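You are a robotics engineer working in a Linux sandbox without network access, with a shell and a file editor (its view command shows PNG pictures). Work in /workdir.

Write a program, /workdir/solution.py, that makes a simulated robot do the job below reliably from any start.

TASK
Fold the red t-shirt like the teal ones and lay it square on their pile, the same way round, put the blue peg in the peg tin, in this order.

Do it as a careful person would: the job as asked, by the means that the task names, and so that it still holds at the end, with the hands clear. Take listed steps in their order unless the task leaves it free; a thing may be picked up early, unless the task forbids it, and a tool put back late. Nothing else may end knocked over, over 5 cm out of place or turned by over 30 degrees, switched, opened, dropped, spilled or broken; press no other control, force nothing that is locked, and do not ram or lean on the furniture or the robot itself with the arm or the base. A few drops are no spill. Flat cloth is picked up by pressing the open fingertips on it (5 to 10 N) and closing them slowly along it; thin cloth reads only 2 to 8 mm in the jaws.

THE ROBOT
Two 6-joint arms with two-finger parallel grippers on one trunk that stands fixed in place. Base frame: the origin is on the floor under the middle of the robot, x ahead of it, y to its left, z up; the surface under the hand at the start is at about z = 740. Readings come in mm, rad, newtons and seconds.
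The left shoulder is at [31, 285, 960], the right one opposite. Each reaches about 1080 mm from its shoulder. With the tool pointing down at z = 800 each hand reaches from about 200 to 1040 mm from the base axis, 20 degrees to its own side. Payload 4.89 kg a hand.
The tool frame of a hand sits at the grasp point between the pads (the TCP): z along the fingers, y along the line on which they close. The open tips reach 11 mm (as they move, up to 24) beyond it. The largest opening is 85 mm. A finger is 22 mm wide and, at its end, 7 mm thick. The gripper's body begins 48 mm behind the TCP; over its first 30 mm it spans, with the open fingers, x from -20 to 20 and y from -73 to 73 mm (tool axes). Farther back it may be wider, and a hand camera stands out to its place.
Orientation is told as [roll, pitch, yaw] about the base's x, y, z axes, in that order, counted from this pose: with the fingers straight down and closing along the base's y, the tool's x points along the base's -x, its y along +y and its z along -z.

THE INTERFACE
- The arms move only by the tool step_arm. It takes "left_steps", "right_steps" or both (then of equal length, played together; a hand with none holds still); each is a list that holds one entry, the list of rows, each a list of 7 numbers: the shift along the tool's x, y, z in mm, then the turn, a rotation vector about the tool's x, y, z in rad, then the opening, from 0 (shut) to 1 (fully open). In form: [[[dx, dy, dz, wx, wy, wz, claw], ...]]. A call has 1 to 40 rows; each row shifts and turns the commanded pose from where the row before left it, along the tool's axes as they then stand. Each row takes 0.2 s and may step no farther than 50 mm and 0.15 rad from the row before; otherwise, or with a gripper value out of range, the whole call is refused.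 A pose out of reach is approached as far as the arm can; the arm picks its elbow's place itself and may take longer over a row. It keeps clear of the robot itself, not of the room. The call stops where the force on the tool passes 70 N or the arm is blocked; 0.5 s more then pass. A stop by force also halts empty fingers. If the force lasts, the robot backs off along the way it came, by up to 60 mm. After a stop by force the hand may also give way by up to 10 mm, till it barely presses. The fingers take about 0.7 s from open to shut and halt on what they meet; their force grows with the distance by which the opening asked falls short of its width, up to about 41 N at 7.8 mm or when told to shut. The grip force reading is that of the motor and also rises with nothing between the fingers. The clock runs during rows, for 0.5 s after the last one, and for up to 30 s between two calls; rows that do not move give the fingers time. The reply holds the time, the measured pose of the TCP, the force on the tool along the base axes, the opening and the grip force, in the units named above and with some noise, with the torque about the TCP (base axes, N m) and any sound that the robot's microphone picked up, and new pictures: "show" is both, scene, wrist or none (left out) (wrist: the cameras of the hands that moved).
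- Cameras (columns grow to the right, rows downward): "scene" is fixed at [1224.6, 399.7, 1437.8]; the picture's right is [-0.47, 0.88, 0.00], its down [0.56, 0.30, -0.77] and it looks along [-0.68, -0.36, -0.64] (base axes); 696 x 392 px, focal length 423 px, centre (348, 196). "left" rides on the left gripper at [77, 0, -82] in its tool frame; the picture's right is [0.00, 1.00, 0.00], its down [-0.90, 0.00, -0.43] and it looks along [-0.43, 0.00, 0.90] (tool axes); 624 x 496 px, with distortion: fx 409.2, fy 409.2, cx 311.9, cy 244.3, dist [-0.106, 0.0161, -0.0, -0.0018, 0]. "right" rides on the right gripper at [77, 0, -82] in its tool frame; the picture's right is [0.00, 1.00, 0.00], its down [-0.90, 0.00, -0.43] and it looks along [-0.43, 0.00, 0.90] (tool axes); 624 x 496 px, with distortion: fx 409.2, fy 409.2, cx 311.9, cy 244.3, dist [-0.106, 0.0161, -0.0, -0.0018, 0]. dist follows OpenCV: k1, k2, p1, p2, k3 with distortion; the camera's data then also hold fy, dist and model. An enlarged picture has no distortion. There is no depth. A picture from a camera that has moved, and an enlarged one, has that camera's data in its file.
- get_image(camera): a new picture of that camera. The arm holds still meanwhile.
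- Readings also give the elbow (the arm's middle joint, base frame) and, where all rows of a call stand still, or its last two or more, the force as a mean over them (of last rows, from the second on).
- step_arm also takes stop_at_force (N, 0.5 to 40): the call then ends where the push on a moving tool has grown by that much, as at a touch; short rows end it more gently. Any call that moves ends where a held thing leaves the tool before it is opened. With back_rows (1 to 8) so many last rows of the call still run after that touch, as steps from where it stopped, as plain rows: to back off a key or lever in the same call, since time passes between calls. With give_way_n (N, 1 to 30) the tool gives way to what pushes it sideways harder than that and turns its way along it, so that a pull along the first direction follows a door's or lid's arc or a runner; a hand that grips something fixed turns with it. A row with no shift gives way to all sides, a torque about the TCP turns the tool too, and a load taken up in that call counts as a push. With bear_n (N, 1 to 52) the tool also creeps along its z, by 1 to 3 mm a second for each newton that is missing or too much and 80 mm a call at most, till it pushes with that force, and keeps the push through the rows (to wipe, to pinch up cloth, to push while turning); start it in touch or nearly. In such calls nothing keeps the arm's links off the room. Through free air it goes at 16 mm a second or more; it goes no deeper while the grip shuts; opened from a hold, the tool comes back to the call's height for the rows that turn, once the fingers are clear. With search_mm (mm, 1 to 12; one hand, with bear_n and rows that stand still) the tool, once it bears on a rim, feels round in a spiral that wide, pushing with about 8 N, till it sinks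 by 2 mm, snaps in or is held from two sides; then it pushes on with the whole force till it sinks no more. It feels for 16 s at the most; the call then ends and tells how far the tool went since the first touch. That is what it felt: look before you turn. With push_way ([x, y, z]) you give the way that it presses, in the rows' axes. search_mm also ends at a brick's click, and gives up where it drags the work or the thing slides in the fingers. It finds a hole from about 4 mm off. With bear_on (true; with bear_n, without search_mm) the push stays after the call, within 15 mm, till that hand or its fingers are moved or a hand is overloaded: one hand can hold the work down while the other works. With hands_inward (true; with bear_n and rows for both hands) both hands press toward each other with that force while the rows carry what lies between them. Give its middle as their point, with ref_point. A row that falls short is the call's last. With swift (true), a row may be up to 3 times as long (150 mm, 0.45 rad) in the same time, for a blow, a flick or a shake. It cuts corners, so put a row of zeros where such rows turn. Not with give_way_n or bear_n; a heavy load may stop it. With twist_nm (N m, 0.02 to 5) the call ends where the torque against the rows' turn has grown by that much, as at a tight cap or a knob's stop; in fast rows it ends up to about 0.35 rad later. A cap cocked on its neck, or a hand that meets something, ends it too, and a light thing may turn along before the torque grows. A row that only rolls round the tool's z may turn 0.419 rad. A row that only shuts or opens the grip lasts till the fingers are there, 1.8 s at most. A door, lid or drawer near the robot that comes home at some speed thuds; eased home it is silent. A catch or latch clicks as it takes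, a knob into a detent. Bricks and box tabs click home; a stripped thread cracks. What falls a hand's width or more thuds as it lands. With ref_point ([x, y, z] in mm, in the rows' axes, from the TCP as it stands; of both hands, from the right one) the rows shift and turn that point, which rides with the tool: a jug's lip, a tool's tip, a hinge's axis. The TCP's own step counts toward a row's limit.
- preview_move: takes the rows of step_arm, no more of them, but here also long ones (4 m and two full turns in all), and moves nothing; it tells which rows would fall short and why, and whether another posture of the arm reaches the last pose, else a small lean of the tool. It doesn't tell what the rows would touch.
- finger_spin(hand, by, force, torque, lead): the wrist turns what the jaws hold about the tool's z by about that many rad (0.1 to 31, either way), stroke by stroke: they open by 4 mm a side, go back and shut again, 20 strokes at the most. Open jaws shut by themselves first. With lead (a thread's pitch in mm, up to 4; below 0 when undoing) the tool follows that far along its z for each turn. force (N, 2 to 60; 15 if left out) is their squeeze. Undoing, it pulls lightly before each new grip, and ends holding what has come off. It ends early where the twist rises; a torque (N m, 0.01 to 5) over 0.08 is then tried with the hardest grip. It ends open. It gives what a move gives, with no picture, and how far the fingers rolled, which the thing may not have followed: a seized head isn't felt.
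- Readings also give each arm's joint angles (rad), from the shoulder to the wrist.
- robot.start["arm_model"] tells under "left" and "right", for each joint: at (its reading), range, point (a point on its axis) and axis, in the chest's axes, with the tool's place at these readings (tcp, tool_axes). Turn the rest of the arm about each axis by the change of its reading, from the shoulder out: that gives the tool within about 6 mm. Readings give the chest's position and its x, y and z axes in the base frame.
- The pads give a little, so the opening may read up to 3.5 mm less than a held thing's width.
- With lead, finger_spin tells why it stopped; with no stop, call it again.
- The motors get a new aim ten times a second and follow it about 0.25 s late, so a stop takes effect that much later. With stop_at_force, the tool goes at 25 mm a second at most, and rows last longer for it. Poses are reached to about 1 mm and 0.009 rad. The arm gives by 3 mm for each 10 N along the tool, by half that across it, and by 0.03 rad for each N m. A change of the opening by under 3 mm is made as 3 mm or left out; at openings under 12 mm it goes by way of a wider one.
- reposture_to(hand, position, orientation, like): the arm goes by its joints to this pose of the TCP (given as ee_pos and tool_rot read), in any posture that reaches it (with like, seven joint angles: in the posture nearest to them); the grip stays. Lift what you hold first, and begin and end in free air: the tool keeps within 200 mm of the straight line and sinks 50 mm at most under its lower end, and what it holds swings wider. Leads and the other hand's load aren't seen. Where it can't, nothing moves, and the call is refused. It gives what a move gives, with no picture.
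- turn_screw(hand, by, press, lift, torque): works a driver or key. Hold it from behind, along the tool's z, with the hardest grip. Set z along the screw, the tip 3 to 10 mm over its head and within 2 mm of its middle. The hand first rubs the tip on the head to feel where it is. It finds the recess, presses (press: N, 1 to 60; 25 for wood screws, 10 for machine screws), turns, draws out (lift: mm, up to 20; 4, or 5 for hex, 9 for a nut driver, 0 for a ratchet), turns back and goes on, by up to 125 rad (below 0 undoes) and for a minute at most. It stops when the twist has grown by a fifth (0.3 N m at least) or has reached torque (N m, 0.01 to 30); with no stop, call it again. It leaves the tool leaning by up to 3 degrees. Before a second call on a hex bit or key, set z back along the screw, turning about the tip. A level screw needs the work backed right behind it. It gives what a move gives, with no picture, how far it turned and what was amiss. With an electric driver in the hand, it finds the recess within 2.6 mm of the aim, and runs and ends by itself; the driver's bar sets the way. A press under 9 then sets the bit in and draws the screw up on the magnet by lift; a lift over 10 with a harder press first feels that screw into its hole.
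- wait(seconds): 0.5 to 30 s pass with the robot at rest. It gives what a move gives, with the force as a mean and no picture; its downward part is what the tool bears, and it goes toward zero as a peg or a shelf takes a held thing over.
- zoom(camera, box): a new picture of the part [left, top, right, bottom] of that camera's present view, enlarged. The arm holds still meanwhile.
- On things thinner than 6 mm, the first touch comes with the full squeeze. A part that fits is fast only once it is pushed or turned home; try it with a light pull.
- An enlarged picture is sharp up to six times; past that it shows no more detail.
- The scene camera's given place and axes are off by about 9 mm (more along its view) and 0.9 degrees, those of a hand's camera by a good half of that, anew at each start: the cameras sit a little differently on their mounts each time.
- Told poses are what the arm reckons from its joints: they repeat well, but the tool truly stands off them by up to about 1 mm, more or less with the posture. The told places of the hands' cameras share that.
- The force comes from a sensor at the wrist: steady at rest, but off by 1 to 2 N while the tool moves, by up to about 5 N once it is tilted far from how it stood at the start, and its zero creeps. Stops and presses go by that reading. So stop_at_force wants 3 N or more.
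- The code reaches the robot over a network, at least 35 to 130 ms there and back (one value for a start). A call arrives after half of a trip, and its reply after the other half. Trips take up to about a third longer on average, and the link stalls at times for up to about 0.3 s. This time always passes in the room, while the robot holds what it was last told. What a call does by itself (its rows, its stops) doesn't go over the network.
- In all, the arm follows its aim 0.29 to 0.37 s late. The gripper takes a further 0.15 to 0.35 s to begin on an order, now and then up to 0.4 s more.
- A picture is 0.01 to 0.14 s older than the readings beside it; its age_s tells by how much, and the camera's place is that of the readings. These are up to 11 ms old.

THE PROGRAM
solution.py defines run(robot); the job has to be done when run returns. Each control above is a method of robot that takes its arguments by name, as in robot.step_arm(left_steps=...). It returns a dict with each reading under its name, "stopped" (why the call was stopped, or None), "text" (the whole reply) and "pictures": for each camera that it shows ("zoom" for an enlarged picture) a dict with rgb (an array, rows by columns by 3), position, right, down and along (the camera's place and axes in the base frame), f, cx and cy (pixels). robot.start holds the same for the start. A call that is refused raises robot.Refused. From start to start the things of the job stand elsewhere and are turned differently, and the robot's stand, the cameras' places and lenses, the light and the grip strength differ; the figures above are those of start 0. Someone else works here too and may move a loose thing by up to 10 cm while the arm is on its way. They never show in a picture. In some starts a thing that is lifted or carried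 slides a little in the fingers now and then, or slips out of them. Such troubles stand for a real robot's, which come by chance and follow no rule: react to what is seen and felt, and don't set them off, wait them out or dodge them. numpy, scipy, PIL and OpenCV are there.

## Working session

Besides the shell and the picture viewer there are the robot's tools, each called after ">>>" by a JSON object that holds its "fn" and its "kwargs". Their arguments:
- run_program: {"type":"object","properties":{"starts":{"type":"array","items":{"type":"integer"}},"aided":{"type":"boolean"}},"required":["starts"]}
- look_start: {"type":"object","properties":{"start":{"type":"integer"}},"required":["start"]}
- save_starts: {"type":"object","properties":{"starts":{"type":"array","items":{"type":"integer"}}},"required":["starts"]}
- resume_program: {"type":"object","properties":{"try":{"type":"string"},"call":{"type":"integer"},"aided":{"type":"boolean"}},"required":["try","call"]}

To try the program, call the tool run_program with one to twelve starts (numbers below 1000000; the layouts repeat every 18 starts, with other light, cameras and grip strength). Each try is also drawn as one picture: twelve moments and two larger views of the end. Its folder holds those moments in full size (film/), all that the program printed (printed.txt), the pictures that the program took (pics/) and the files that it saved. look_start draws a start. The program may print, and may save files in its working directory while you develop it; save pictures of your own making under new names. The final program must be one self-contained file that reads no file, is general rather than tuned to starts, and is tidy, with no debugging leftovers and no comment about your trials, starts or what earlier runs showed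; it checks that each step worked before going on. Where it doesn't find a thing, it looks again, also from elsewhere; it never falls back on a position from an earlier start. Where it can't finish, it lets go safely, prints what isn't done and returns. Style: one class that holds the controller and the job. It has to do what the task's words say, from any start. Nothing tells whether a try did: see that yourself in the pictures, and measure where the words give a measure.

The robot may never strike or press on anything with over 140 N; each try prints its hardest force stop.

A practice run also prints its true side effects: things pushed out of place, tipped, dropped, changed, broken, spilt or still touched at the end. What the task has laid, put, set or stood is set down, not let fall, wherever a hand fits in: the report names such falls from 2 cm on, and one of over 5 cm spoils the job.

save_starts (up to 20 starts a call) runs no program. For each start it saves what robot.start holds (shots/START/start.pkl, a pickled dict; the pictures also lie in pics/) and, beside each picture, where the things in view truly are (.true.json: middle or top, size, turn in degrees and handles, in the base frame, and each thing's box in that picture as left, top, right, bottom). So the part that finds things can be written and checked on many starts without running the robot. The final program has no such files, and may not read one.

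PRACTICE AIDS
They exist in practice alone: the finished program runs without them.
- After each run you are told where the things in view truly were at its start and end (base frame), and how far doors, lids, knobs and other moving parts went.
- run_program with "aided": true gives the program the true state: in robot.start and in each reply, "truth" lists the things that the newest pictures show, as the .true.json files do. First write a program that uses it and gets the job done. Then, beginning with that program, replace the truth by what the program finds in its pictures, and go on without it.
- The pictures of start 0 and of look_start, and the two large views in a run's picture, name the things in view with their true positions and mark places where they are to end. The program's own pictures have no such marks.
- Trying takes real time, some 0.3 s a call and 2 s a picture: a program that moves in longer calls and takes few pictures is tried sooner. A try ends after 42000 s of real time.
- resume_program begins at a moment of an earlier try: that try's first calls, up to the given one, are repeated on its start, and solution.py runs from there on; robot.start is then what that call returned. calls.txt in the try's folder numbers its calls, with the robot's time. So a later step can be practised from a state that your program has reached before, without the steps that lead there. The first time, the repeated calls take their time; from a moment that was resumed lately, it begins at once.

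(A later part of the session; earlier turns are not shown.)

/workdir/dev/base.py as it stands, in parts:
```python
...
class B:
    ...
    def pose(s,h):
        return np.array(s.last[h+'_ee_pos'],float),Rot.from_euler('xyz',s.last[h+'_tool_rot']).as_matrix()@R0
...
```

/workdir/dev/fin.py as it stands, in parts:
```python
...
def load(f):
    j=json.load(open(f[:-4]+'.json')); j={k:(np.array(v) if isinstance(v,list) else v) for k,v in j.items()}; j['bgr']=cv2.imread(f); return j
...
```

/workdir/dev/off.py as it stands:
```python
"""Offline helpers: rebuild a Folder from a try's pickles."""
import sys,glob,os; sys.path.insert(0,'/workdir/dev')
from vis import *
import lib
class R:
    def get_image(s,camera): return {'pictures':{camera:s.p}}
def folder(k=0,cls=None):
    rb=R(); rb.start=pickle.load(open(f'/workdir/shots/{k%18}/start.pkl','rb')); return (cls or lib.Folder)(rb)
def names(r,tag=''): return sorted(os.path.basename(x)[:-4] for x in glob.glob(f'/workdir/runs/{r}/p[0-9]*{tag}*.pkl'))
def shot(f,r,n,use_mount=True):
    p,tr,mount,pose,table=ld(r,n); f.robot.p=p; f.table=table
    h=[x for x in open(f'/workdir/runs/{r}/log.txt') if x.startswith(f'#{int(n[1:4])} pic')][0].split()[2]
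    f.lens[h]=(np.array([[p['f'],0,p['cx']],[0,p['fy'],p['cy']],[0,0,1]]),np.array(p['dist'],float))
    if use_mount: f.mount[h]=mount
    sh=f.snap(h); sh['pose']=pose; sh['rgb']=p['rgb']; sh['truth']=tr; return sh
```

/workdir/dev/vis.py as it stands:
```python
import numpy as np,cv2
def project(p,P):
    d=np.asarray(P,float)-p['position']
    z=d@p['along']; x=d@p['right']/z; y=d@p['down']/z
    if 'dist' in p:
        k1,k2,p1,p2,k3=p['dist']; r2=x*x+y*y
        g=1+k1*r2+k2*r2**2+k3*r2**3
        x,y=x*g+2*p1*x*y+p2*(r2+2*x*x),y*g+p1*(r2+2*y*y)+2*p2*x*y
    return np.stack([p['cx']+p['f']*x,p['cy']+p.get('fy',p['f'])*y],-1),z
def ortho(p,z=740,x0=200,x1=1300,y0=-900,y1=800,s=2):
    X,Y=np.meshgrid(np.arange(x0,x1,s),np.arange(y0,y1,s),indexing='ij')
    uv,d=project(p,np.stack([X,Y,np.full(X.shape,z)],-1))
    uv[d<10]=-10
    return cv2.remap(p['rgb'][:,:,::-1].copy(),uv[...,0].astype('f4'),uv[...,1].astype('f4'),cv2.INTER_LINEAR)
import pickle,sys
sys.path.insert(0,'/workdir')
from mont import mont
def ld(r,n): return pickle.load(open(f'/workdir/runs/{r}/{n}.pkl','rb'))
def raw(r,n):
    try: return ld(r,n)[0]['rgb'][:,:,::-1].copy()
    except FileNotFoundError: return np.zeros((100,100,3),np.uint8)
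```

>>> {"fn": "run_program", "kwargs": {"starts": [0,4,7,2,9,10,13,12,5,8,14,1], "aided": true}}

```text
start 0: the program ran to its end; ended at 533 s after 300 calls; force stops 0; side effects: none; picture: runs/018_start0/film.png
truly, at the start (base frame, mm): red t-shirt middle [842.0, 307.0, 778.0], its own corners (two of the hem, then the upper outer ends) [[819.0, 238.0, 741.0], [829.0, 311.0, 741.0], [948.0, 328.0, 741.0], [746.0, 287.0, 741.0]], the middle of its top edge [876.0, 380.0, 747.0], 19% lying open; blue peg middle [483.0, -414.0, 758.0], turned 110.0 degrees; linen tin top [617.0, -414.0, 754.0], turned 100.0 degrees; peg tin middle [617.0, -414.0, 764.0], turned 100.0 degrees; folded teal t-shirt middle [533.0, -210.0, 781.0], turned -83.0 degrees; linen board middle [539.0, -280.0, 745.0], turned -84.0 degrees; folded teal t-shirt middle [535.0, -214.0, 760.0], turned -86.0 degrees
truly, at the end (base frame, mm): red t-shirt middle [526.0, -217.0, 804.0], its own corners (two of the hem, then the upper outer ends) [[602.0, -204.0, 802.0], [663.0, -252.0, 797.0], [580.0, -204.0, 803.0], [553.0, -259.0, 808.0]], the middle of its top edge [620.0, -184.0, 799.0], 28% lying open; blue peg middle [616.0, -413.0, 762.0], turned 100.0 degrees; linen tin top [617.0, -414.0, 754.0], turned 100.0 degrees; peg tin middle [617.0, -414.0, 764.0], turned 100.0 degrees; linen board middle [539.0, -280.0, 745.0], turned -84.0 degrees; folded teal t-shirt middle [533.0, -210.0, 781.0], turned -83.0 degrees; folded teal t-shirt middle [535.0, -214.0, 760.0], turned -86.0 degrees
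Looking at the shirt again: what the hand held has left it.
Looking for the peg again: a finger doesn't get down beside the peg.
survey swing hang_out let_go swing shake_out hang_out hang_out hang_out hang_out hang_out shake_out hang_out shake_out hang_out lay_by_hem fold_corner fold_corner fold_sleeve fold_sleeve fold_in_half lay_on_pile lay_on_pile tuck_in tuck_in take_peg let_go take_peg let_go

start 4: the program ran to its end; ended at 320 s after 181 calls; force stops 0; side effects: none; picture: runs/018_start4/film.png
truly, at the start (base frame, mm): red t-shirt middle [716.0, 388.0, 778.0], its own corners (two of the hem, then the upper outer ends) [[732.0, 316.0, 741.0], [703.0, 384.0, 741.0], [798.0, 459.0, 741.0], [644.0, 322.0, 741.0]], the middle of its top edge [710.0, 467.0, 747.0], 18% lying open; blue peg middle [452.0, -405.0, 748.0], turned -141.0 degrees; linen tin top [344.0, -330.0, 754.0], turned 32.0 degrees; folded teal t-shirt middle [452.0, -105.0, 781.0], turned -86.0 degrees; linen board middle [454.0, -175.0, 745.0], turned -88.0 degrees; folded teal t-shirt middle [454.0, -112.0, 760.0], turned -89.0 degrees; peg tin middle [344.0, -330.0, 764.0], turned 32.0 degrees
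truly, at the end (base frame, mm): red t-shirt middle [440.0, -106.0, 805.0], its own corners (two of the hem, then the upper outer ends) [[534.0, -39.0, 793.0], [526.0, -131.0, 800.0], [507.0, -81.0, 803.0], [457.0, -82.0, 808.0]], the middle of its top edge [541.0, -46.0, 805.0], 26% lying open; blue peg middle [344.0, -329.0, 762.0], turned -149.0 degrees; linen tin top [344.0, -330.0, 754.0], turned 32.0 degrees; peg tin middle [344.0, -330.0, 764.0], turned 32.0 degrees; linen board middle [454.0, -175.0, 745.0], turned -88.0 degrees; folded teal t-shirt middle [452.0, -105.0, 781.0], turned -86.0 degrees; folded teal t-shirt middle [454.0, -112.0, 760.0], turned -89.0 degrees
Looking at the shirt again: what the hand held has left it.
survey swing hang_out let_go swing hang_out hang_out lay_by_hem lay_by_hem fold_corner fold_corner fold_sleeve fold_sleeve fold_in_half lay_on_pile take_peg let_go

start 7: the program ran to its end; ended at 315 s after 188 calls; force stops 2, the hardest at 77 N; side effects: none; picture: runs/018_start7/film.png
truly, at the start (base frame, mm): red t-shirt middle [743.0, 320.0, 778.0], its own corners (two of the hem, then the upper outer ends) [[757.0, 248.0, 741.0], [730.0, 317.0, 741.0], [826.0, 389.0, 741.0], [669.0, 256.0, 741.0]], the middle of its top edge [738.0, 399.0, 747.0], 19% lying open; blue peg middle [372.0, -373.0, 758.0], turned -101.0 degrees; linen tin top [462.0, -441.0, 753.0], turned -103.0 degrees; peg tin middle [462.0, -443.0, 763.0], turned -103.0 degrees; folded teal t-shirt middle [428.0, -181.0, 781.0], turned -91.0 degrees; linen board middle [425.0, -251.0, 745.0], turned -92.0 degrees; folded teal t-shirt middle [427.0, -191.0, 760.0], turned -93.0 degrees
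truly, at the end (base frame, mm): red t-shirt middle [417.0, -179.0, 804.0], its own corners (two of the hem, then the upper outer ends) [[501.0, -136.0, 801.0], [528.0, -222.0, 797.0], [458.0, -131.0, 802.0], [447.0, -236.0, 807.0]], the middle of its top edge [527.0, -179.0, 794.0], 27% lying open; blue peg middle [460.0, -446.0, 760.0], turned -104.0 degrees; linen tin top [462.0, -441.0, 753.0], turned -103.0 degrees; peg tin middle [462.0, -443.0, 763.0], turned -103.0 degrees; linen board middle [425.0, -251.0, 745.0], turned -92.0 degrees; folded teal t-shirt middle [428.0, -181.0, 781.0], turned -91.0 degrees; folded teal t-shirt middle [427.0, -191.0, 760.0], turned -93.0 degrees
Looking at the shirt again: what the hand held has left it.
Looking at the shirt again: stopped in row 1 (left hand): the force on the tool passed its limit at 77 N (the readings are from after the stop); the commanded pose is now the measured one.
survey swing hang_out lay_by_hem let_go hang_out let_go shake_out swing hang_out lay_by_hem fold_corner fold_corner fold_sleeve fold_sleeve fold_in_half lay_on_pile take_peg let_go

start 2: the program ran to its end; ended at 296 s after 171 calls; force stops 0; side effects: none; picture: runs/018_start2/film.png
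truly, at the start (base frame, mm): red t-shirt middle [810.0, 512.0, 778.0], its own corners (two of the hem, then the upper outer ends) [[809.0, 439.0, 741.0], [796.0, 512.0, 741.0], [904.0, 565.0, 741.0], [725.0, 464.0, 741.0]], the middle of its top edge [820.0, 592.0, 747.0], 18% lying open; blue peg middle [429.0, -199.0, 758.0], turned -175.0 degrees; linen tin top [543.0, -253.0, 754.0], turned -18.0 degrees; folded teal t-shirt middle [562.0, -36.0, 781.0], turned -95.0 degrees; folded teal t-shirt middle [560.0, -49.0, 760.0], turned -97.0 degrees; linen board middle [554.0, -106.0, 745.0], turned -96.0 degrees; peg tin middle [543.0, -253.0, 764.0], turned -18.0 degrees
truly, at the end (base frame, mm): red t-shirt middle [561.0, -35.0, 805.0], its own corners (two of the hem, then the upper outer ends) [[654.0, -17.0, 798.0], [647.0, -105.0, 800.0], [593.0, -19.0, 808.0], [577.0, -12.0, 807.0]], the middle of its top edge [675.0, -15.0, 793.0], 27% lying open; blue peg middle [542.0, -250.0, 762.0], turned 161.0 degrees; linen tin top [543.0, -253.0, 754.0], turned -18.0 degrees; peg tin middle [543.0, -253.0, 764.0], turned -18.0 degrees; linen board middle [554.0, -106.0, 745.0], turned -96.0 degrees; folded teal t-shirt middle [562.0, -36.0, 781.0], turned -95.0 degrees; folded teal t-shirt middle [560.0, -49.0, 760.0], turned -97.0 degrees
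Looking at the shirt again: what the hand held has left it.
survey swing hang_out lay_by_hem let_go hang_out lay_by_hem lay_by_hem fold_corner fold_corner fold_sleeve fold_sleeve fold_in_half lay_on_pile take_peg let_go

start 9: the program ran to its end; ended at 247 s after 156 calls; force stops 0; side effects: none; picture: runs/018_start9/film.png
truly, at the start (base frame, mm): red t-shirt middle [776.0, 338.0, 778.0], its own corners (two of the hem, then the upper outer ends) [[755.0, 268.0, 741.0], [763.0, 342.0, 741.0], [881.0, 362.0, 741.0], [681.0, 316.0, 741.0]], the middle of its top edge [808.0, 412.0, 747.0], 19% lying open; blue peg middle [406.0, -308.0, 758.0], turned 151.0 degrees; linen tin top [571.0, -403.0, 754.0], turned 179.0 degrees; folded teal t-shirt middle [522.0, -155.0, 781.0], turned -92.0 degrees; folded teal t-shirt middle [520.0, -166.0, 760.0], turned -95.0 degrees; linen board middle [517.0, -225.0, 745.0], turned -93.0 degrees; peg tin middle [571.0, -403.0, 764.0], turned 179.0 degrees
truly, at the end (base frame, mm): red t-shirt middle [498.0, -153.0, 804.0], its own corners (two of the hem, then the upper outer ends) [[613.0, -116.0, 806.0], [619.0, -174.0, 801.0], [519.0, -111.0, 800.0], [521.0, -204.0, 807.0]], the middle of its top edge [594.0, -154.0, 814.0], 26% lying open; blue peg middle [572.0, -405.0, 762.0], turned -1.0 degrees; linen tin top [571.0, -403.0, 754.0], turned 179.0 degrees; peg tin middle [571.0, -403.0, 764.0], turned 179.0 degrees; linen board middle [517.0, -225.0, 745.0], turned -93.0 degrees; folded teal t-shirt middle [522.0, -155.0, 781.0], turned -92.0 degrees; folded teal t-shirt middle [520.0, -166.0, 760.0], turned -95.0 degrees
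Looking at the shirt again: the left hand holds no cloth.
Looking at the shirt again: an arm fell short of its aim.
survey swing hang_out lay_by_hem fold_corner fold_corner fold_sleeve fold_sleeve fold_in_half let_go fold_in_half let_go fold_in_half lay_on_pile take_peg let_go

start 10: the program ran to its end; ended at 240 s after 142 calls; force stops 0; side effects: none; picture: runs/018_start10/film.png
truly, at the start (base frame, mm): red t-shirt middle [779.0, 367.0, 778.0], its own corners (two of the hem, then the upper outer ends) [[787.0, 295.0, 741.0], [766.0, 366.0, 741.0], [868.0, 429.0, 741.0], [700.0, 311.0, 741.0]], the middle of its top edge [782.0, 448.0, 747.0], 18% lying open; blue peg middle [460.0, -380.0, 748.0], turned 177.0 degrees; linen tin top [608.0, -333.0, 754.0], turned -98.0 degrees; folded teal t-shirt middle [557.0, -132.0, 781.0], turned -97.0 degrees; folded teal t-shirt middle [554.0, -146.0, 760.0], turned -99.0 degrees; peg tin middle [608.0, -333.0, 764.0], turned -98.0 degrees; linen board middle [546.0, -201.0, 745.0], turned -98.0 degrees
truly, at the end (base frame, mm): red t-shirt middle [538.0, -131.0, 806.0], its own corners (two of the hem, then the upper outer ends) [[659.0, -130.0, 808.0], [544.0, -84.0, 806.0], [583.0, -90.0, 806.0], [567.0, -167.0, 810.0]], the middle of its top edge [637.0, -138.0, 822.0], 25% lying open; blue peg middle [606.0, -336.0, 762.0], turned -97.0 degrees; linen tin top [608.0, -333.0, 754.0], turned -98.0 degrees; peg tin middle [608.0, -333.0, 764.0], turned -98.0 degrees; linen board middle [546.0, -201.0, 745.0], turned -98.0 degrees; folded teal t-shirt middle [557.0, -132.0, 781.0], turned -97.0 degrees; folded teal t-shirt middle [554.0, -146.0, 760.0], turned -99.0 degrees
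Looking at the shirt again: the right hand holds no cloth.
survey swing hang_out lay_by_hem fold_corner fold_corner fold_sleeve fold_sleeve fold_in_half let_go fold_in_half lay_on_pile take_peg let_go

start 13: the program ran to its end; ended at 431 s after 239 calls; force stops 0; side effects: none; picture: runs/018_start13/film.png
truly, at the start (base frame, mm): red t-shirt middle [757.0, 315.0, 778.0], its own corners (two of the hem, then the upper outer ends) [[786.0, 247.0, 741.0], [745.0, 309.0, 741.0], [823.0, 400.0, 741.0], [698.0, 237.0, 741.0]], the middle of its top edge [735.0, 392.0, 747.0], 19% lying open; blue peg middle [424.0, -362.0, 758.0], turned -18.0 degrees; linen tin top [555.0, -368.0, 754.0], turned -84.0 degrees; folded teal t-shirt middle [455.0, -186.0, 781.0], turned -82.0 degrees; folded teal t-shirt middle [457.0, -189.0, 760.0], turned -85.0 degrees; linen board middle [462.0, -255.0, 745.0], turned -84.0 degrees; peg tin middle [555.0, -368.0, 764.0], turned -84.0 degrees
truly, at the end (base frame, mm): red t-shirt middle [450.0, -187.0, 803.0], its own corners (two of the hem, then the upper outer ends) [[544.0, -139.0, 799.0], [552.0, -215.0, 803.0], [478.0, -136.0, 800.0], [483.0, -233.0, 807.0]], the middle of its top edge [562.0, -178.0, 794.0], 27% lying open; blue peg middle [555.0, -370.0, 762.0], turned -84.0 degrees; linen tin top [555.0, -368.0, 754.0], turned -84.0 degrees; peg tin middle [555.0, -368.0, 764.0], turned -84.0 degrees; linen board middle [462.0, -255.0, 745.0], turned -84.0 degrees; folded teal t-shirt middle [455.0, -186.0, 781.0], turned -82.0 degrees; folded teal t-shirt middle [457.0, -189.0, 760.0], turned -85.0 degrees
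Looking at the shirt again: what the hand held has left it.
survey swing hang_out lay_by_hem fold_corner fold_corner fold_sleeve fold_sleeve fold_in_half lay_on_pile let_go lay_on_pile lay_on_pile shake_out hang_out lay_by_hem fold_corner fold_corner fold_sleeve fold_sleeve fold_in_half lay_on_pile take_peg let_go

start 12: the program ran to its end; ended at 506 s after 283 calls; force stops 0; side effects: none; picture: runs/018_start12/film.png
truly, at the start (base frame, mm): red t-shirt middle [752.0, 435.0, 778.0], its own corners (two of the hem, then the upper outer ends) [[765.0, 362.0, 741.0], [739.0, 432.0, 741.0], [836.0, 503.0, 741.0], [677.0, 372.0, 741.0]], the middle of its top edge [748.0, 514.0, 747.0], 19% lying open; blue peg middle [378.0, -349.0, 758.0], turned 104.0 degrees; linen tin top [534.0, -312.0, 754.0], turned -94.0 degrees; folded teal t-shirt middle [468.0, -115.0, 781.0], turned -92.0 degrees; folded teal t-shirt middle [466.0, -126.0, 760.0], turned -95.0 degrees; linen board middle [462.0, -185.0, 745.0], turned -94.0 degrees; peg tin middle [534.0, -312.0, 764.0], turned -94.0 degrees
truly, at the end (base frame, mm): red t-shirt middle [470.0, -126.0, 805.0], its own corners (two of the hem, then the upper outer ends) [[563.0, -104.0, 805.0], [566.0, -154.0, 802.0], [516.0, -92.0, 800.0], [515.0, -125.0, 806.0]], the middle of its top edge [579.0, -120.0, 796.0], 25% lying open; blue peg middle [536.0, -319.0, 762.0], turned 84.0 degrees; linen tin top [540.0, -320.0, 754.0], turned -96.0 degrees; peg tin middle [540.0, -320.0, 764.0], turned -96.0 degrees; linen board middle [474.0, -196.0, 745.0], turned -94.0 degrees; folded teal t-shirt middle [480.0, -126.0, 781.0], turned -92.0 degrees; folded teal t-shirt middle [478.0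, -137.0, 760.0], turned -95.0 degrees
Looking at the shirt again: what the hand held has left it.
Looking at the shirt again: the right hand holds no cloth.
survey swing hang_out lay_by_hem fold_corner fold_corner fold_sleeve fold_sleeve fold_in_half lay_on_pile let_go shake_out hang_out let_go swing swing hang_out hang_out hang_out lay_by_hem fold_corner fold_corner fold_sleeve fold_sleeve fold_in_half lay_on_pile take_peg let_go

start 5: the program ran to its end; ended at 411 s after 238 calls; force stops 0; side effects: none; picture: runs/018_start5/film.png
truly, at the start (base frame, mm): red t-shirt middle [706.0, 485.0, 778.0], its own corners (two of the hem, then the upper outer ends) [[688.0, 414.0, 741.0], [693.0, 488.0, 741.0], [810.0, 513.0, 741.0], [612.0, 459.0, 741.0]], the middle of its top edge [735.0, 560.0, 747.0], 18% lying open; blue peg middle [427.0, -268.0, 758.0], turned 51.0 degrees; linen tin top [578.0, -292.0, 754.0], turned -8.0 degrees; folded teal t-shirt middle [522.0, -65.0, 781.0], turned -87.0 degrees; folded teal t-shirt middle [522.0, -72.0, 760.0], turned -90.0 degrees; linen board middle [522.0, -135.0, 745.0], turned -89.0 degrees; peg tin middle [578.0, -292.0, 764.0], turned -8.0 degrees
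truly, at the end (base frame, mm): red t-shirt middle [521.0, -68.0, 804.0], its own corners (two of the hem, then the upper outer ends) [[627.0, -35.0, 800.0], [640.0, -99.0, 798.0], [546.0, -68.0, 814.0], [573.0, -17.0, 801.0]], the middle of its top edge [617.0, -77.0, 798.0], 25% lying open; blue peg middle [583.0, -293.0, 762.0], turned -8.0 degrees; linen tin top [578.0, -292.0, 754.0], turned -8.0 degrees; peg tin middle [578.0, -292.0, 764.0], turned -8.0 degrees; linen board middle [522.0, -135.0, 745.0], turned -89.0 degrees; folded teal t-shirt middle [522.0, -65.0, 781.0], turned -87.0 degrees; folded teal t-shirt middle [522.0, -72.0, 760.0], turned -90.0 degrees
Looking for the peg again: an arm fell short of its aim.
survey swing hang_out lay_by_hem shake_out hang_out hang_out hang_out hang_out hang_out lay_by_hem fold_corner fold_corner fold_sleeve fold_sleeve fold_in_half lay_on_pile lay_on_pile take_peg let_go take_peg let_go

start 8: the program ran to its end; ended at 249 s after 152 calls; force stops 0; side effects: none; picture: runs/018_start8/film.png
truly, at the start (base frame, mm): red t-shirt middle [767.0, 304.0, 778.0], its own corners (two of the hem, then the upper outer ends) [[777.0, 231.0, 741.0], [754.0, 302.0, 741.0], [855.0, 367.0, 741.0], [689.0, 245.0, 741.0]], the middle of its top edge [768.0, 384.0, 747.0], 19% lying open; blue peg middle [411.0, -429.0, 757.0], turned 109.0 degrees; linen tin top [548.0, -386.0, 754.0], turned -25.0 degrees; peg tin middle [548.0, -386.0, 764.0], turned -25.0 degrees; folded teal t-shirt middle [464.0, -168.0, 781.0], turned -85.0 degrees; linen board middle [468.0, -238.0, 745.0], turned -86.0 degrees; folded teal t-shirt middle [466.0, -174.0, 760.0], turned -87.0 degrees
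truly, at the end (base frame, mm): red t-shirt middle [455.0, -171.0, 806.0], its own corners (two of the hem, then the upper outer ends) [[558.0, -141.0, 803.0], [557.0, -176.0, 800.0], [496.0, -157.0, 801.0], [444.0, -159.0, 811.0]], the middle of its top edge [568.0, -154.0, 798.0], 24% lying open; blue peg middle [547.0, -385.0, 762.0], turned -25.0 degrees; linen tin top [548.0, -386.0, 754.0], turned -25.0 degrees; peg tin middle [548.0, -386.0, 764.0], turned -25.0 degrees; linen board middle [468.0, -238.0, 745.0], turned -86.0 degrees; folded teal t-shirt middle [464.0, -168.0, 781.0], turned -85.0 degrees; folded teal t-shirt middle [466.0, -174.0, 760.0], turned -87.0 degrees
Looking for the peg again: a finger doesn't get down beside the peg.
survey swing hang_out lay_by_hem lay_by_hem fold_corner fold_corner fold_sleeve fold_sleeve fold_in_half lay_on_pile take_peg let_go take_peg let_go

start 14: the program ran to its end; ended at 430 s after 246 calls; force stops 0; side effects: none; picture: runs/018_start14/film.png
truly, at the start (base frame, mm): red t-shirt middle [766.0, 305.0, 778.0], its own corners (two of the hem, then the upper outer ends) [[739.0, 237.0, 741.0], [753.0, 310.0, 741.0], [873.0, 320.0, 741.0], [669.0, 291.0, 741.0]], the middle of its top edge [804.0, 376.0, 747.0], 19% lying open; blue peg middle [458.0, -348.0, 758.0], turned 86.0 degrees; linen tin top [611.0, -380.0, 754.0], turned -94.0 degrees; folded teal t-shirt middle [546.0, -183.0, 781.0], turned -93.0 degrees; folded teal t-shirt middle [544.0, -194.0, 760.0], turned -95.0 degrees; linen board middle [540.0, -253.0, 745.0], turned -94.0 degrees; peg tin middle [611.0, -380.0, 764.0], turned -94.0 degrees
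truly, at the end (base frame, mm): red t-shirt middle [529.0, -184.0, 805.0], its own corners (two of the hem, then the upper outer ends) [[631.0, -156.0, 801.0], [631.0, -204.0, 799.0], [563.0, -141.0, 801.0], [547.0, -240.0, 810.0]], the middle of its top edge [641.0, -194.0, 800.0], 25% lying open; blue peg middle [611.0, -376.0, 762.0], turned 87.0 degrees; linen tin top [611.0, -380.0, 754.0], turned -94.0 degrees; peg tin middle [611.0, -380.0, 764.0], turned -94.0 degrees; linen board middle [540.0, -253.0, 745.0], turned -94.0 degrees; folded teal t-shirt middle [546.0, -183.0, 781.0], turned -93.0 degrees; folded teal t-shirt middle [544.0, -194.0, 760.0], turned -95.0 degrees
survey swing hang_out lay_by_hem fold_corner fold_corner fold_sleeve fold_sleeve fold_in_half lay_on_pile shake_out hang_out hang_out hang_out lay_by_hem fold_corner fold_corner fold_sleeve fold_sleeve fold_in_half lay_on_pile take_peg let_go

start 1: the program ran to its end; ended at 317 s after 178 calls; force stops 0; side effects: none; picture: runs/018_start1/film.png
truly, at the start (base frame, mm): red t-shirt middle [843.0, 62.0, 778.0], its own corners (two of the hem, then the upper outer ends) [[847.0, -11.0, 741.0], [830.0, 62.0, 741.0], [936.0, 119.0, 741.0], [761.0, 10.0, 741.0]], the middle of its top edge [850.0, 142.0, 747.0], 19% lying open; blue peg middle [524.0, -719.0, 748.0], turned -11.0 degrees; linen tin top [645.0, -687.0, 754.0], turned 40.0 degrees
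truly, at the end (base frame, mm): red t-shirt middle [613.0, -463.0, 805.0], its own corners (two of the hem, then the upper outer ends) [[724.0, -415.0, 799.0], [719.0, -496.0, 801.0], [663.0, -429.0, 803.0], [588.0, -454.0, 802.0]], the middle of its top edge [721.0, -450.0, 797.0], 26% lying open; blue peg middle [646.0, -687.0, 762.0], turned 40.0 degrees; linen tin top [645.0, -687.0, 754.0], turned 40.0 degrees; peg tin middle [645.0, -687.0, 764.0], turned 40.0 degrees; linen board middle [627.0, -531.0, 745.0], turned -94.0 degrees; folded teal t-shirt middle [632.0, -461.0, 781.0], turned -92.0 degrees; folded teal t-shirt middle [631.0, -472.0, 760.0], turned -95.0 degrees
Looking at the shirt again: what the hand held has left it.
survey swing hang_out lay_by_hem let_go hang_out lay_by_hem lay_by_hem fold_corner fold_corner fold_sleeve fold_sleeve fold_in_half lay_on_pile take_peg let_go
```

```bash
cd /workdir; cp solution_016.py solution.py; python dev/fin.py 018; echo; grep -n "passed its limit" -B5 -A2 runs/018_start7/log.txt | cut -c1-200; echo; grep -n "STEP fold_in_half" -A7 runs/018_start9/log.txt | cut -c1-170 | tail -18; echo;  grep -n "STEP take_peg" -A9 runs/018_start5/log.txt | cut -c1-150 | head -11; echo; grep -n "STEP take_peg" -A9 runs/018_start0/log.txt | cut -c1-150 | head -22
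```

```text
0 236x207 teal 218x184 edges: near -1 far +17 right -19 left +4 median width 191 4 313_right.png
1 230x196 teal 226x190 edges: near -10 far -6 right -3 left +2 median width 186 1 193_right.png
10 206x192 teal 214x180 edges: near +4 far -4 right -6 left +6 median width 183 1 152_right.png
12 222x182 teal 218x182 edges: near -2 far +2 right -3 left -3 median width 173 1 307_right.png
13 224x190 teal 219x184 edges: near +2 far +6 right -8 left -2 median width 184 3 259_right.png
14 219x182 teal 216x182 edges: near -6 far -3 right -4 left -4 median width 176 1 267_right.png
2 none 1 0
4 224x186 teal 221x186 edges: near -2 far +2 right +2 left +2 median width 180 1 195_right.png
5 220x187 teal 222x186 edges: near +8 far +6 right -9 left -8 median width 178 2 249_right.png
7 234x193 teal 222x187 edges: near -7 far +4 right -1 left +5 median width 182 1 203_right.png
8 none 1 0
9 none 1 0

72-#63 pic left let-go [[390, 136, 769], [365, 32, 798], [373, -62, 741], [343, 309, 747]] [325, 93, 747] 817
73-RES face_up False {'setback': 1}
74-STEP hang_out 100
75-#64 t=103.1 real 2626 n=7 l [337, 298, 792] F [0.2, 0.2, 0.0] w 43.9; r [306, -47, 791] F [-0.5, 0.7, 1.0] w 44.6;
76-#65 t=104.4 real 2681 n=3 l [337, 298, 762] F [0.2, -0.2, 0.1] w 43.9; r [306, -47, 765] F [-0.5, -0.4, 7.2] w 44.6;
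77:#66 t=105.8 real 2802 n=1 l [337, 297, 766] F [1.2, -0.5, 2.9] w 3.2; r [308, -46, 767] F [-0.2, 1.0, 1.2] w 4.0; stops so far: 1, the hardest at 77 N stopped in row 1 (left hand): the force on the
78-STEP let_go 106
79:#67 t=106.4 real 2854 n=1 l [337, 297, 765] F [-0.7, -0.2, 0.6] w 3.2; r [308, -46, 768] F [-0.3, 1.1, 0.8] w 4.0; stops so far: 2, the hardest at 77 N stopped in row 1 (left hand): the force on th
80-#68 t=108.1 real 2968 n=5 l [337, 298, 914] F [0.0, -0.5, -0.2] w 34.6; r [308, -46, 914] F [-0.9, 0.4, -0.3] w 33.8; stops so far: 2, the hardest at 77 N
81-#69 t=109.7 real 2975 n=4 r [479, -449, 1013] F [-0.8, 0.7, -0.1] w 34.6; stops so far: 2, the hardest at 77 N

--
122:STEP fold_in_half 161
123-#104 t=163.8 real 4562 n=7 l [755, 249, 794] F [4.3, 4.7, 0.3] w 44.5; r [748, 147, 794] F [-4.3, -4.8, -0.2] w 44.9;
124-#105 t=166.0 real 4650 n=3 l [755, 249, 766] F [2.9, 5.2, 1.8] w 44.5; r [749, 146, 767] F [-2.8, -5.5, 4.6] w 44.5;
125-#106 t=168.1 real 4814 n=4 l [733, 250, 768] F [4.1, 6.8, -0.9] w 0.0; r [728, 148, 769] F [-3.7, -6.9, 2.1] w 4.8;
126-#107 t=169.6 real 4943 n=4 l [745, 244, 800] F [-0.5, 0.1, 15.4] w 43.9;
127-#108 t=170.9 real 5056 n=3 l [748, 242, 794] F [-8.2, 1.4, 62.1] w 43.9;
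128-STEP let_go 171
129-#109 t=171.8 real 5138 n=1 r [724, 143, 767] F [17.6, 11.2, 3.6] w 4.8;
--
138:STEP fold_in_half 183
139-#117 t=185.3 real 5424 n=7 l [745, 254, 789] F [5.5, 7.6, 0.4] w 43.9; r [739, 153, 796] F [-5.0, -7.7, 0.4] w 43.6;
140-#118 t=186.8 real 5486 n=3 l [747, 254, 764] F [10.0, 8.1, 8.3] w 45.6; r [741, 153, 768] F [-5.7, -11.0, 4.1] w 43.6;
141-#119 t=188.4 real 5608 n=4 l [723, 255, 765] F [3.4, 7.5, 4.5] w 1.6; r [718, 153, 769] F [-0.7, -8.2, 0.2] w 6.4;
142-#120 t=192.1 real 5929 n=15 l [380, 278, 777] F [0.9, 9.4, 2.3] w 1.2; r [376, 176, 780] F [0.8, -9.8, -1.5] w 6.4;
143-#121 t=193.9 real 6090 n=6 l [353, 279, 860] F [-0.7, 11.1, 1.7] w 34.5; r [348, 177, 864] F [0.7, -11.4, -2.1] w 34.5;
144-#122 t=195.6 real 6149 n=5 r [480, -299, 1013] F [-0.4, -0.5, -0.2] w 34.5;
145-#123 t=197.5 real 6156 n=3 l [467, 160, 1077] F [1.5, 1.2, 0.7] w 84.8;

249:STEP take_peg 381
250-#214 t=383.0 real 11236 n=2 r [401, -213, 947] F [0.2, -0.2, -0.5] w 84.7;
251-#215 pic right take-peg [[627, -35, 800], [640, -99, 798], [546, -68, 814], [573, -17, 801]] [617, -77, 798] 827
252-#216 t=385.2 real 11243 n=3 r [437, -252, 895] F [0.4, -0.1, 0.3] w 84.7;
253-#217 pic right take-peg [[627, -35, 800], [640, -99, 798], [546, -68, 814], [573, -17, 801]] [617, -77, 798] 827
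254-#218 t=387.3 real 11250 n=4 r [416, -278, 819] F [0.4, -0.6, -0.3] w 35.9;
255-STEP let_go 387
256-#219 t=388.7 real 11255 n=4 r [416, -278, 913] F [0.2, -0.2, -0.2] w 35.9;
257-#220 t=390.3 real 11259 n=2 r [594, -233, 931] F [-0.5, -0.8, 0.0] w 84.7;
258-#221 pic right let-go [[627, -35, 800], [640, -99, 798], [546, -68, 814], [573, -17, 801]] [617, -77, 798] 827
259:STEP take_peg 390

323:STEP take_peg 502
324-#275 t=503.7 real 13041 n=1 r [480, -365, 933] F [0.2, 0.1, -0.5] w 85.2;
325-#276 pic right take-peg [[602, -204, 802], [663, -252, 797], [580, -204, 803], [553, -259, 808]] [620, -184, 799] 832
326-#277 t=505.0 real 13044 n=2 r [464, -391, 893] F [0.1, -0.2, -0.3] w 85.2;
327-#278 pic right take-peg [[602, -204, 802], [663, -252, 797], [580, -204, 803], [553, -259, 808]] [620, -184, 799] 832
328-#279 t=506.6 real 13048 n=4 r [472, -421, 816] F [0.2, 0.0, -0.1] w 36.0;
329-#280 t=509.1 real 13053 n=10 r [471, -422, 790] F [-0.4, -0.4, 0.3] w 36.0; stopped in row 9 (right hand): the force on the tool changed by as muc
330-STEP let_go 509
331-#281 t=510.6 real 13057 n=4 l [479, 300, 1014] F [0.2, -0.2, 0.1] w 34.0; r [475, -419, 912] F [0.0, 0.0, -0.5] w 36.0;
332-#282 t=512.5 real 13060 n=2 r [620, -360, 916] F [0.3, -0.1, -0.5] w 84.8;
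--
334:STEP take_peg 512
335-#284 t=513.8 real 13063 n=1 r [487, -355, 920] F [0.7, 0.2, -0.2] w 84.8;
336-#285 pic right take-peg [[602, -204, 802], [663, -252, 797], [580, -204, 803], [553, -259, 808]] [620, -184, 799] 832
337-#286 t=515.1 real 13065 n=2 r [476, -385, 880] F [-0.4, 0.0, -0.6] w 84.8;
338-#287 pic right take-peg [[602, -204, 802], [663, -252, 797], [580, -204, 803], [553, -259, 808]] [620, -184, 799] 832
339-#288 t=517.4 real 13070 n=4 r [483, -414, 802] F [-0.2, -0.2, -0.1] w 36.4;
340-#289 t=520.0 real 13077 n=10 r [482, -415, 774] F [-0.5, 0.0, 0.1] w 36.4; stopped in row 10 (right hand): the force on the tool changed by as muc
341-#290 t=521.8 real 13084 n=2 r [483, -414, 778] F [0.0, 0.3, -0.9] w 16.0;
342-#291 t=523.3 real 13088 n=4 r [485, -413, 884] F [-0.1, 0.6, -0.5] w 16.0;
343-#292 t=524.5 real 13090 n=2 r [616, -382, 890] F [-0.2, 0.1, -0.7] w 16.0;
```

View /workdir/fin.png

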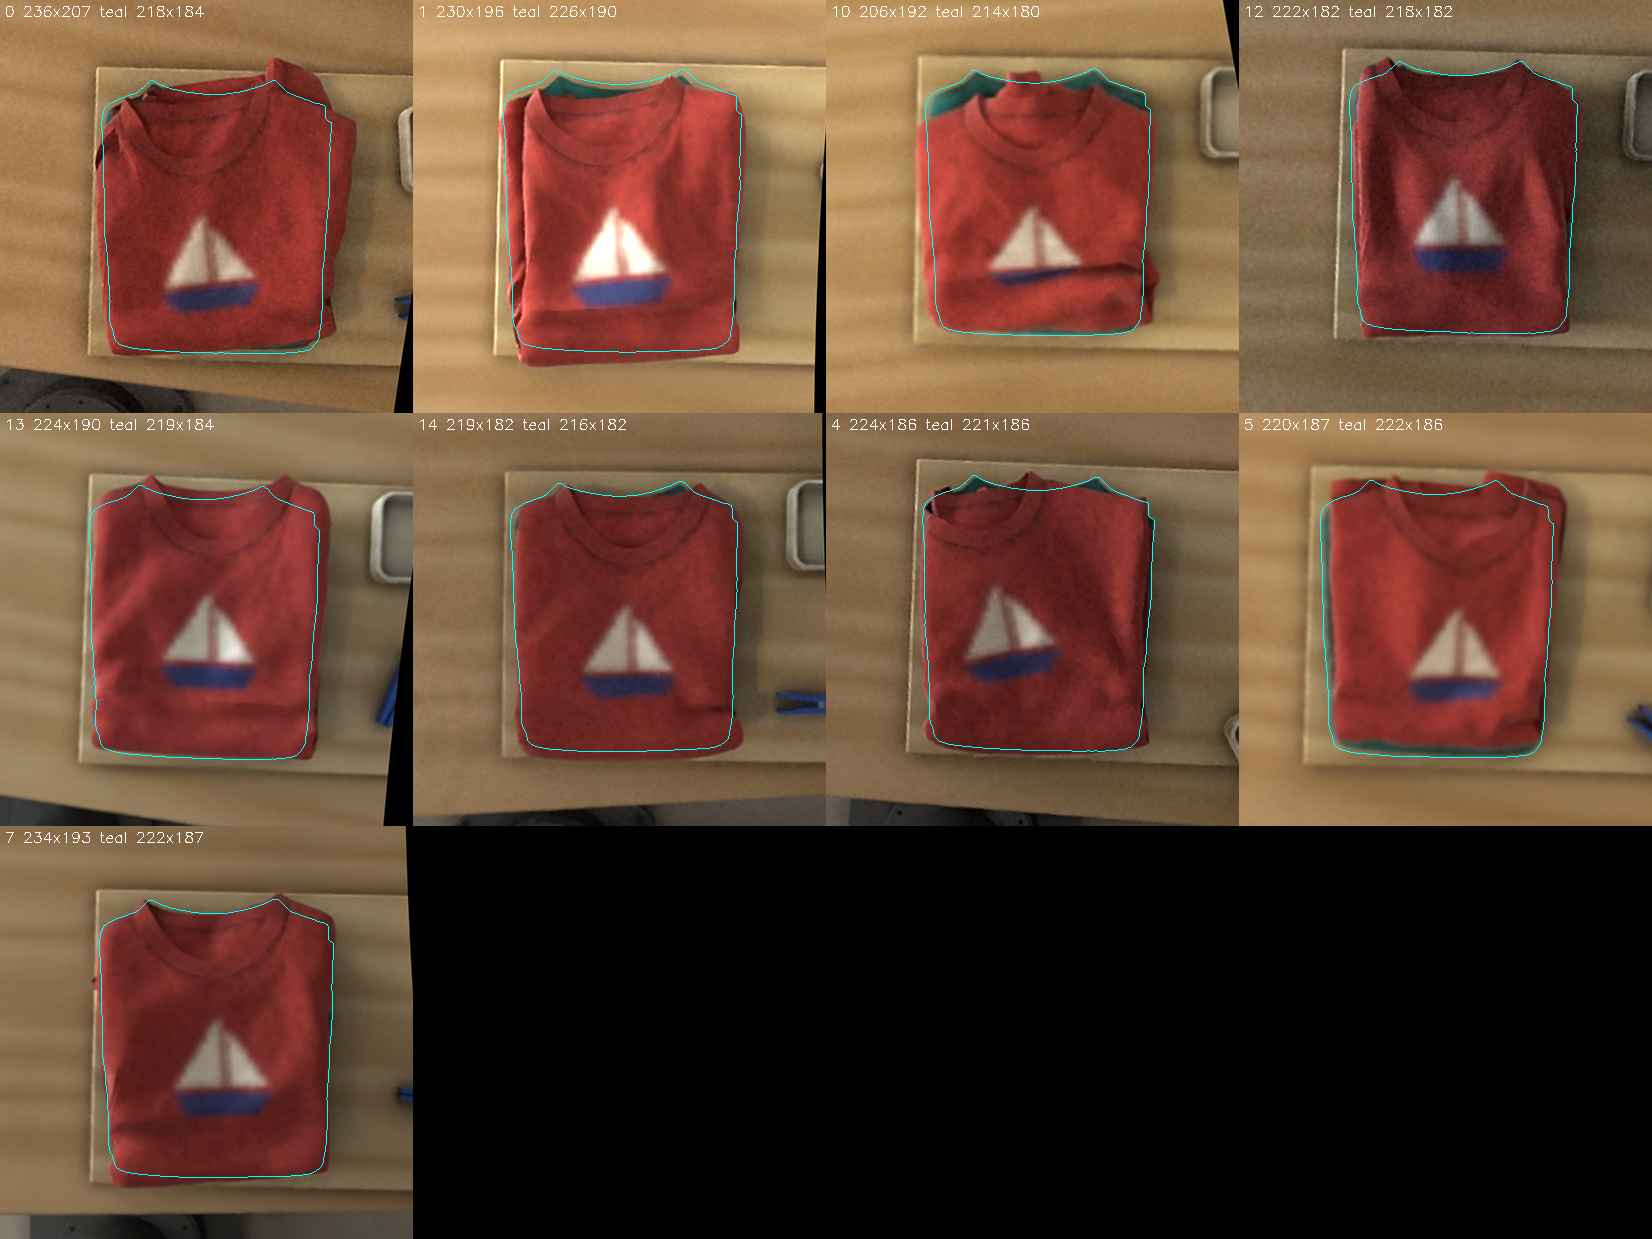

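```bash
cd /workdir; cat > dev/contact.py <<'E'
import sys,re,glob,os,pickle,numpy as np
sys.path.insert(0,'/workdir/dev')
from off import *
for pat in sys.argv[1:]:
  for d in sorted(glob.glob('/workdir/runs/'+pat)):
    r=os.path.basename(d); step=None; res={}; order=[]
    for l in open(d+'/log.txt'):
        if l.startswith('STEP'): step=l.split()[1]+str(len(order)); order.append(step)
        m=re.findall(r'[lr] (\[.*?\]) F (\[.*?\])',l)
        if len(m)==2 and step and step.startswith(('fold_in_half','lay_on_pile')):
            (pl,fl),(pr,fr)=[[np.array(eval(x)) for x in y] for y in m]; u=(pl-pr)[:2]; dist=np.linalg.norm(u)
            if dist<160: res.setdefault(step,[]).append((dist,(fl-fr)[:2]@u/dist/2))
    drift={'left':[], 'right':[]}
    for n in names(r):
        if 'dist' not in ld(r,n)[0]: continue
        h=[x for x in open(d+'/log.txt') if x.startswith(f'#{int(n[1:4])} pic')][0].split()[2]
        st=pickle.load(open(f'{d}/s{n[1:4]}.pkl','rb')); pose=ld(r,n)[3]
        drift[h].append((np.linalg.norm(pose[0]-st['sent'][h][0]),np.linalg.norm(cv2.Rodrigues(pose[1].T@st['sent'][h][1])[0])))
    print(r,' '.join('%s d%.0f F%.1f'%(k[:6],min(x[0] for x in v),max(x[1] for x in v)) for k,v in list(res.items())[:2]),'| drift',*[h[0]+' '+' '.join('%.0f'%x[0] for x in v[6::2][:9])+' rot %.3f;'%v[-1][1] for h,v in drift.items()])
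E
python dev/contact.py '015_*' '018_*'
```

```text
015_start72 fold_i d101 F9.3 lay_on d100 F11.7 | drift l 2 1 3 2 2 rot 0.003; r 1 1 1 1 1 1 rot 0.001;
015_start73 fold_i d101 F6.4 lay_on d113 F0.7 | drift l 1 1 2 1 1 rot 0.002; r 2 2 2 1 3 2 1 rot 0.007;
015_start74 fold_i d103 F8.1 lay_on d121 F0.6 | drift l 2 1 1 2 rot 0.002; r 1 1 1 1 1 1 rot 0.004;
015_start76 fold_i d103 F9.8 lay_on d112 F0.0 | drift l 1 1 1 1 1 rot 0.005; r 1 2 2 4 1 1 rot 0.006;
015_start77 fold_i d105 F4.5 lay_on d111 F-0.1 | drift l 2 1 2 2 1 rot 0.007; r 1 1 0 0 1 1 rot 0.008;
015_start78 fold_i d106 F0.9 lay_on d111 F0.6 | drift l 0 2 0 1 1 1 rot 0.002; r 0 2 2 3 3 1 rot 0.003;
015_start81 fold_i d103 F9.8 lay_on d124 F0.2 | drift l 2 2 2 3 2 rot 0.003; r 1 1 1 3 0 0 rot 0.005;
015_start82 fold_i d103 F4.5 lay_on d122 F0.1 | drift l 2 2 1 2 2 rot 0.005; r 1 1 1 2 2 1 rot 0.004;
015_start84 fold_i d104 F5.0 lay_on d112 F-0.4 | drift l 1 1 2 2 3 rot 0.005; r 1 3 2 4 1 1 rot 0.006;
015_start85 fold_i d100 F9.7 lay_on d101 F15.9 | drift l 2 2 2 3 2 rot 0.003; r 1 2 2 2 1 1 rot 0.002;
015_start86 fold_i d102 F8.8 lay_on d114 F-0.2 | drift l 2 3 3 4 3 rot 0.005; r 1 1 2 2 1 1 rot 0.004;
015_start88 fold_i d104 F0.2 lay_on d125 F0.8 | drift l 1 1 2 4 3 rot 0.003; r 1 2 2 1 1 1 rot 0.003;
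018_start0 fold_i d119 F-0.3 lay_on d124 F0.5 | drift l 2 3 1 1 1 0 1 2 1 rot 0.005; r 1 10 8 7 7 15 7 3 5 rot 0.032;
018_start1 fold_i d108 F0.2 lay_on d124 F0.3 | drift l 1 2 4 2 3 3 3 3 rot 0.003; r 2 3 2 2 1 1 rot 0.005;
018_start10 fold_i d107 F0.3 fold_i d103 F10.3 | drift l 1 2 2 1 1 rot 0.005; r 1 3 5 2 1 rot 0.006;
018_start12 fold_i d108 F0.2 lay_on d132 F0.7 | drift l 1 1 1 1 1 2 2 2 4 rot 0.006; r 1 1 12 14 9 4 rot 0.030;
018_start13 fold_i d112 F0.2 lay_on d119 F0.1 | drift l 1 2 2 2 2 3 3 2 3 rot 0.006; r 1 1 1 2 2 3 1 rot 0.009;
018_start14 fold_i d108 F0.5 lay_on d115 F0.4 | drift l 1 1 1 1 1 1 1 0 1 rot 0.004; r 1 1 5 6 9 3 rot 0.027;
018_start2 fold_i d108 F0.1 lay_on d129 F0.5 | drift l 1 1 1 1 1 2 1 2 rot 0.006; r 1 1 1 0 1 rot 0.008;
018_start4 fold_i d110 F-0.3 lay_on d125 F-0.3 | drift l 2 1 2 1 1 3 2 2 3 rot 0.007; r 2 6 5 6 2 rot 0.015;
018_start5 fold_i d116 F0.2 lay_on d120 F0.5 | drift l 0 3 3 2 1 1 2 2 1 rot 0.005; r 1 8 7 18 1 1 1 rot 0.006;
018_start7 fold_i d109 F0.1 lay_on d120 F0.0 | drift l 1 1 1 1 2 1 1 1 2 rot 0.005; r 1 1 0 1 1 rot 0.002;
018_start8 fold_i d107 F0.8 lay_on d107 F0.2 | drift l 1 2 3 3 2 2 rot 0.003; r 1 2 1 1 1 1 0 rot 0.004;
018_start9 fold_i d120 F0.4 fold_i d102 F7.0 | drift l 3 2 3 1 1 1 6 rot 0.005; r 1 2 2 1 1 rot 0.001;
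```

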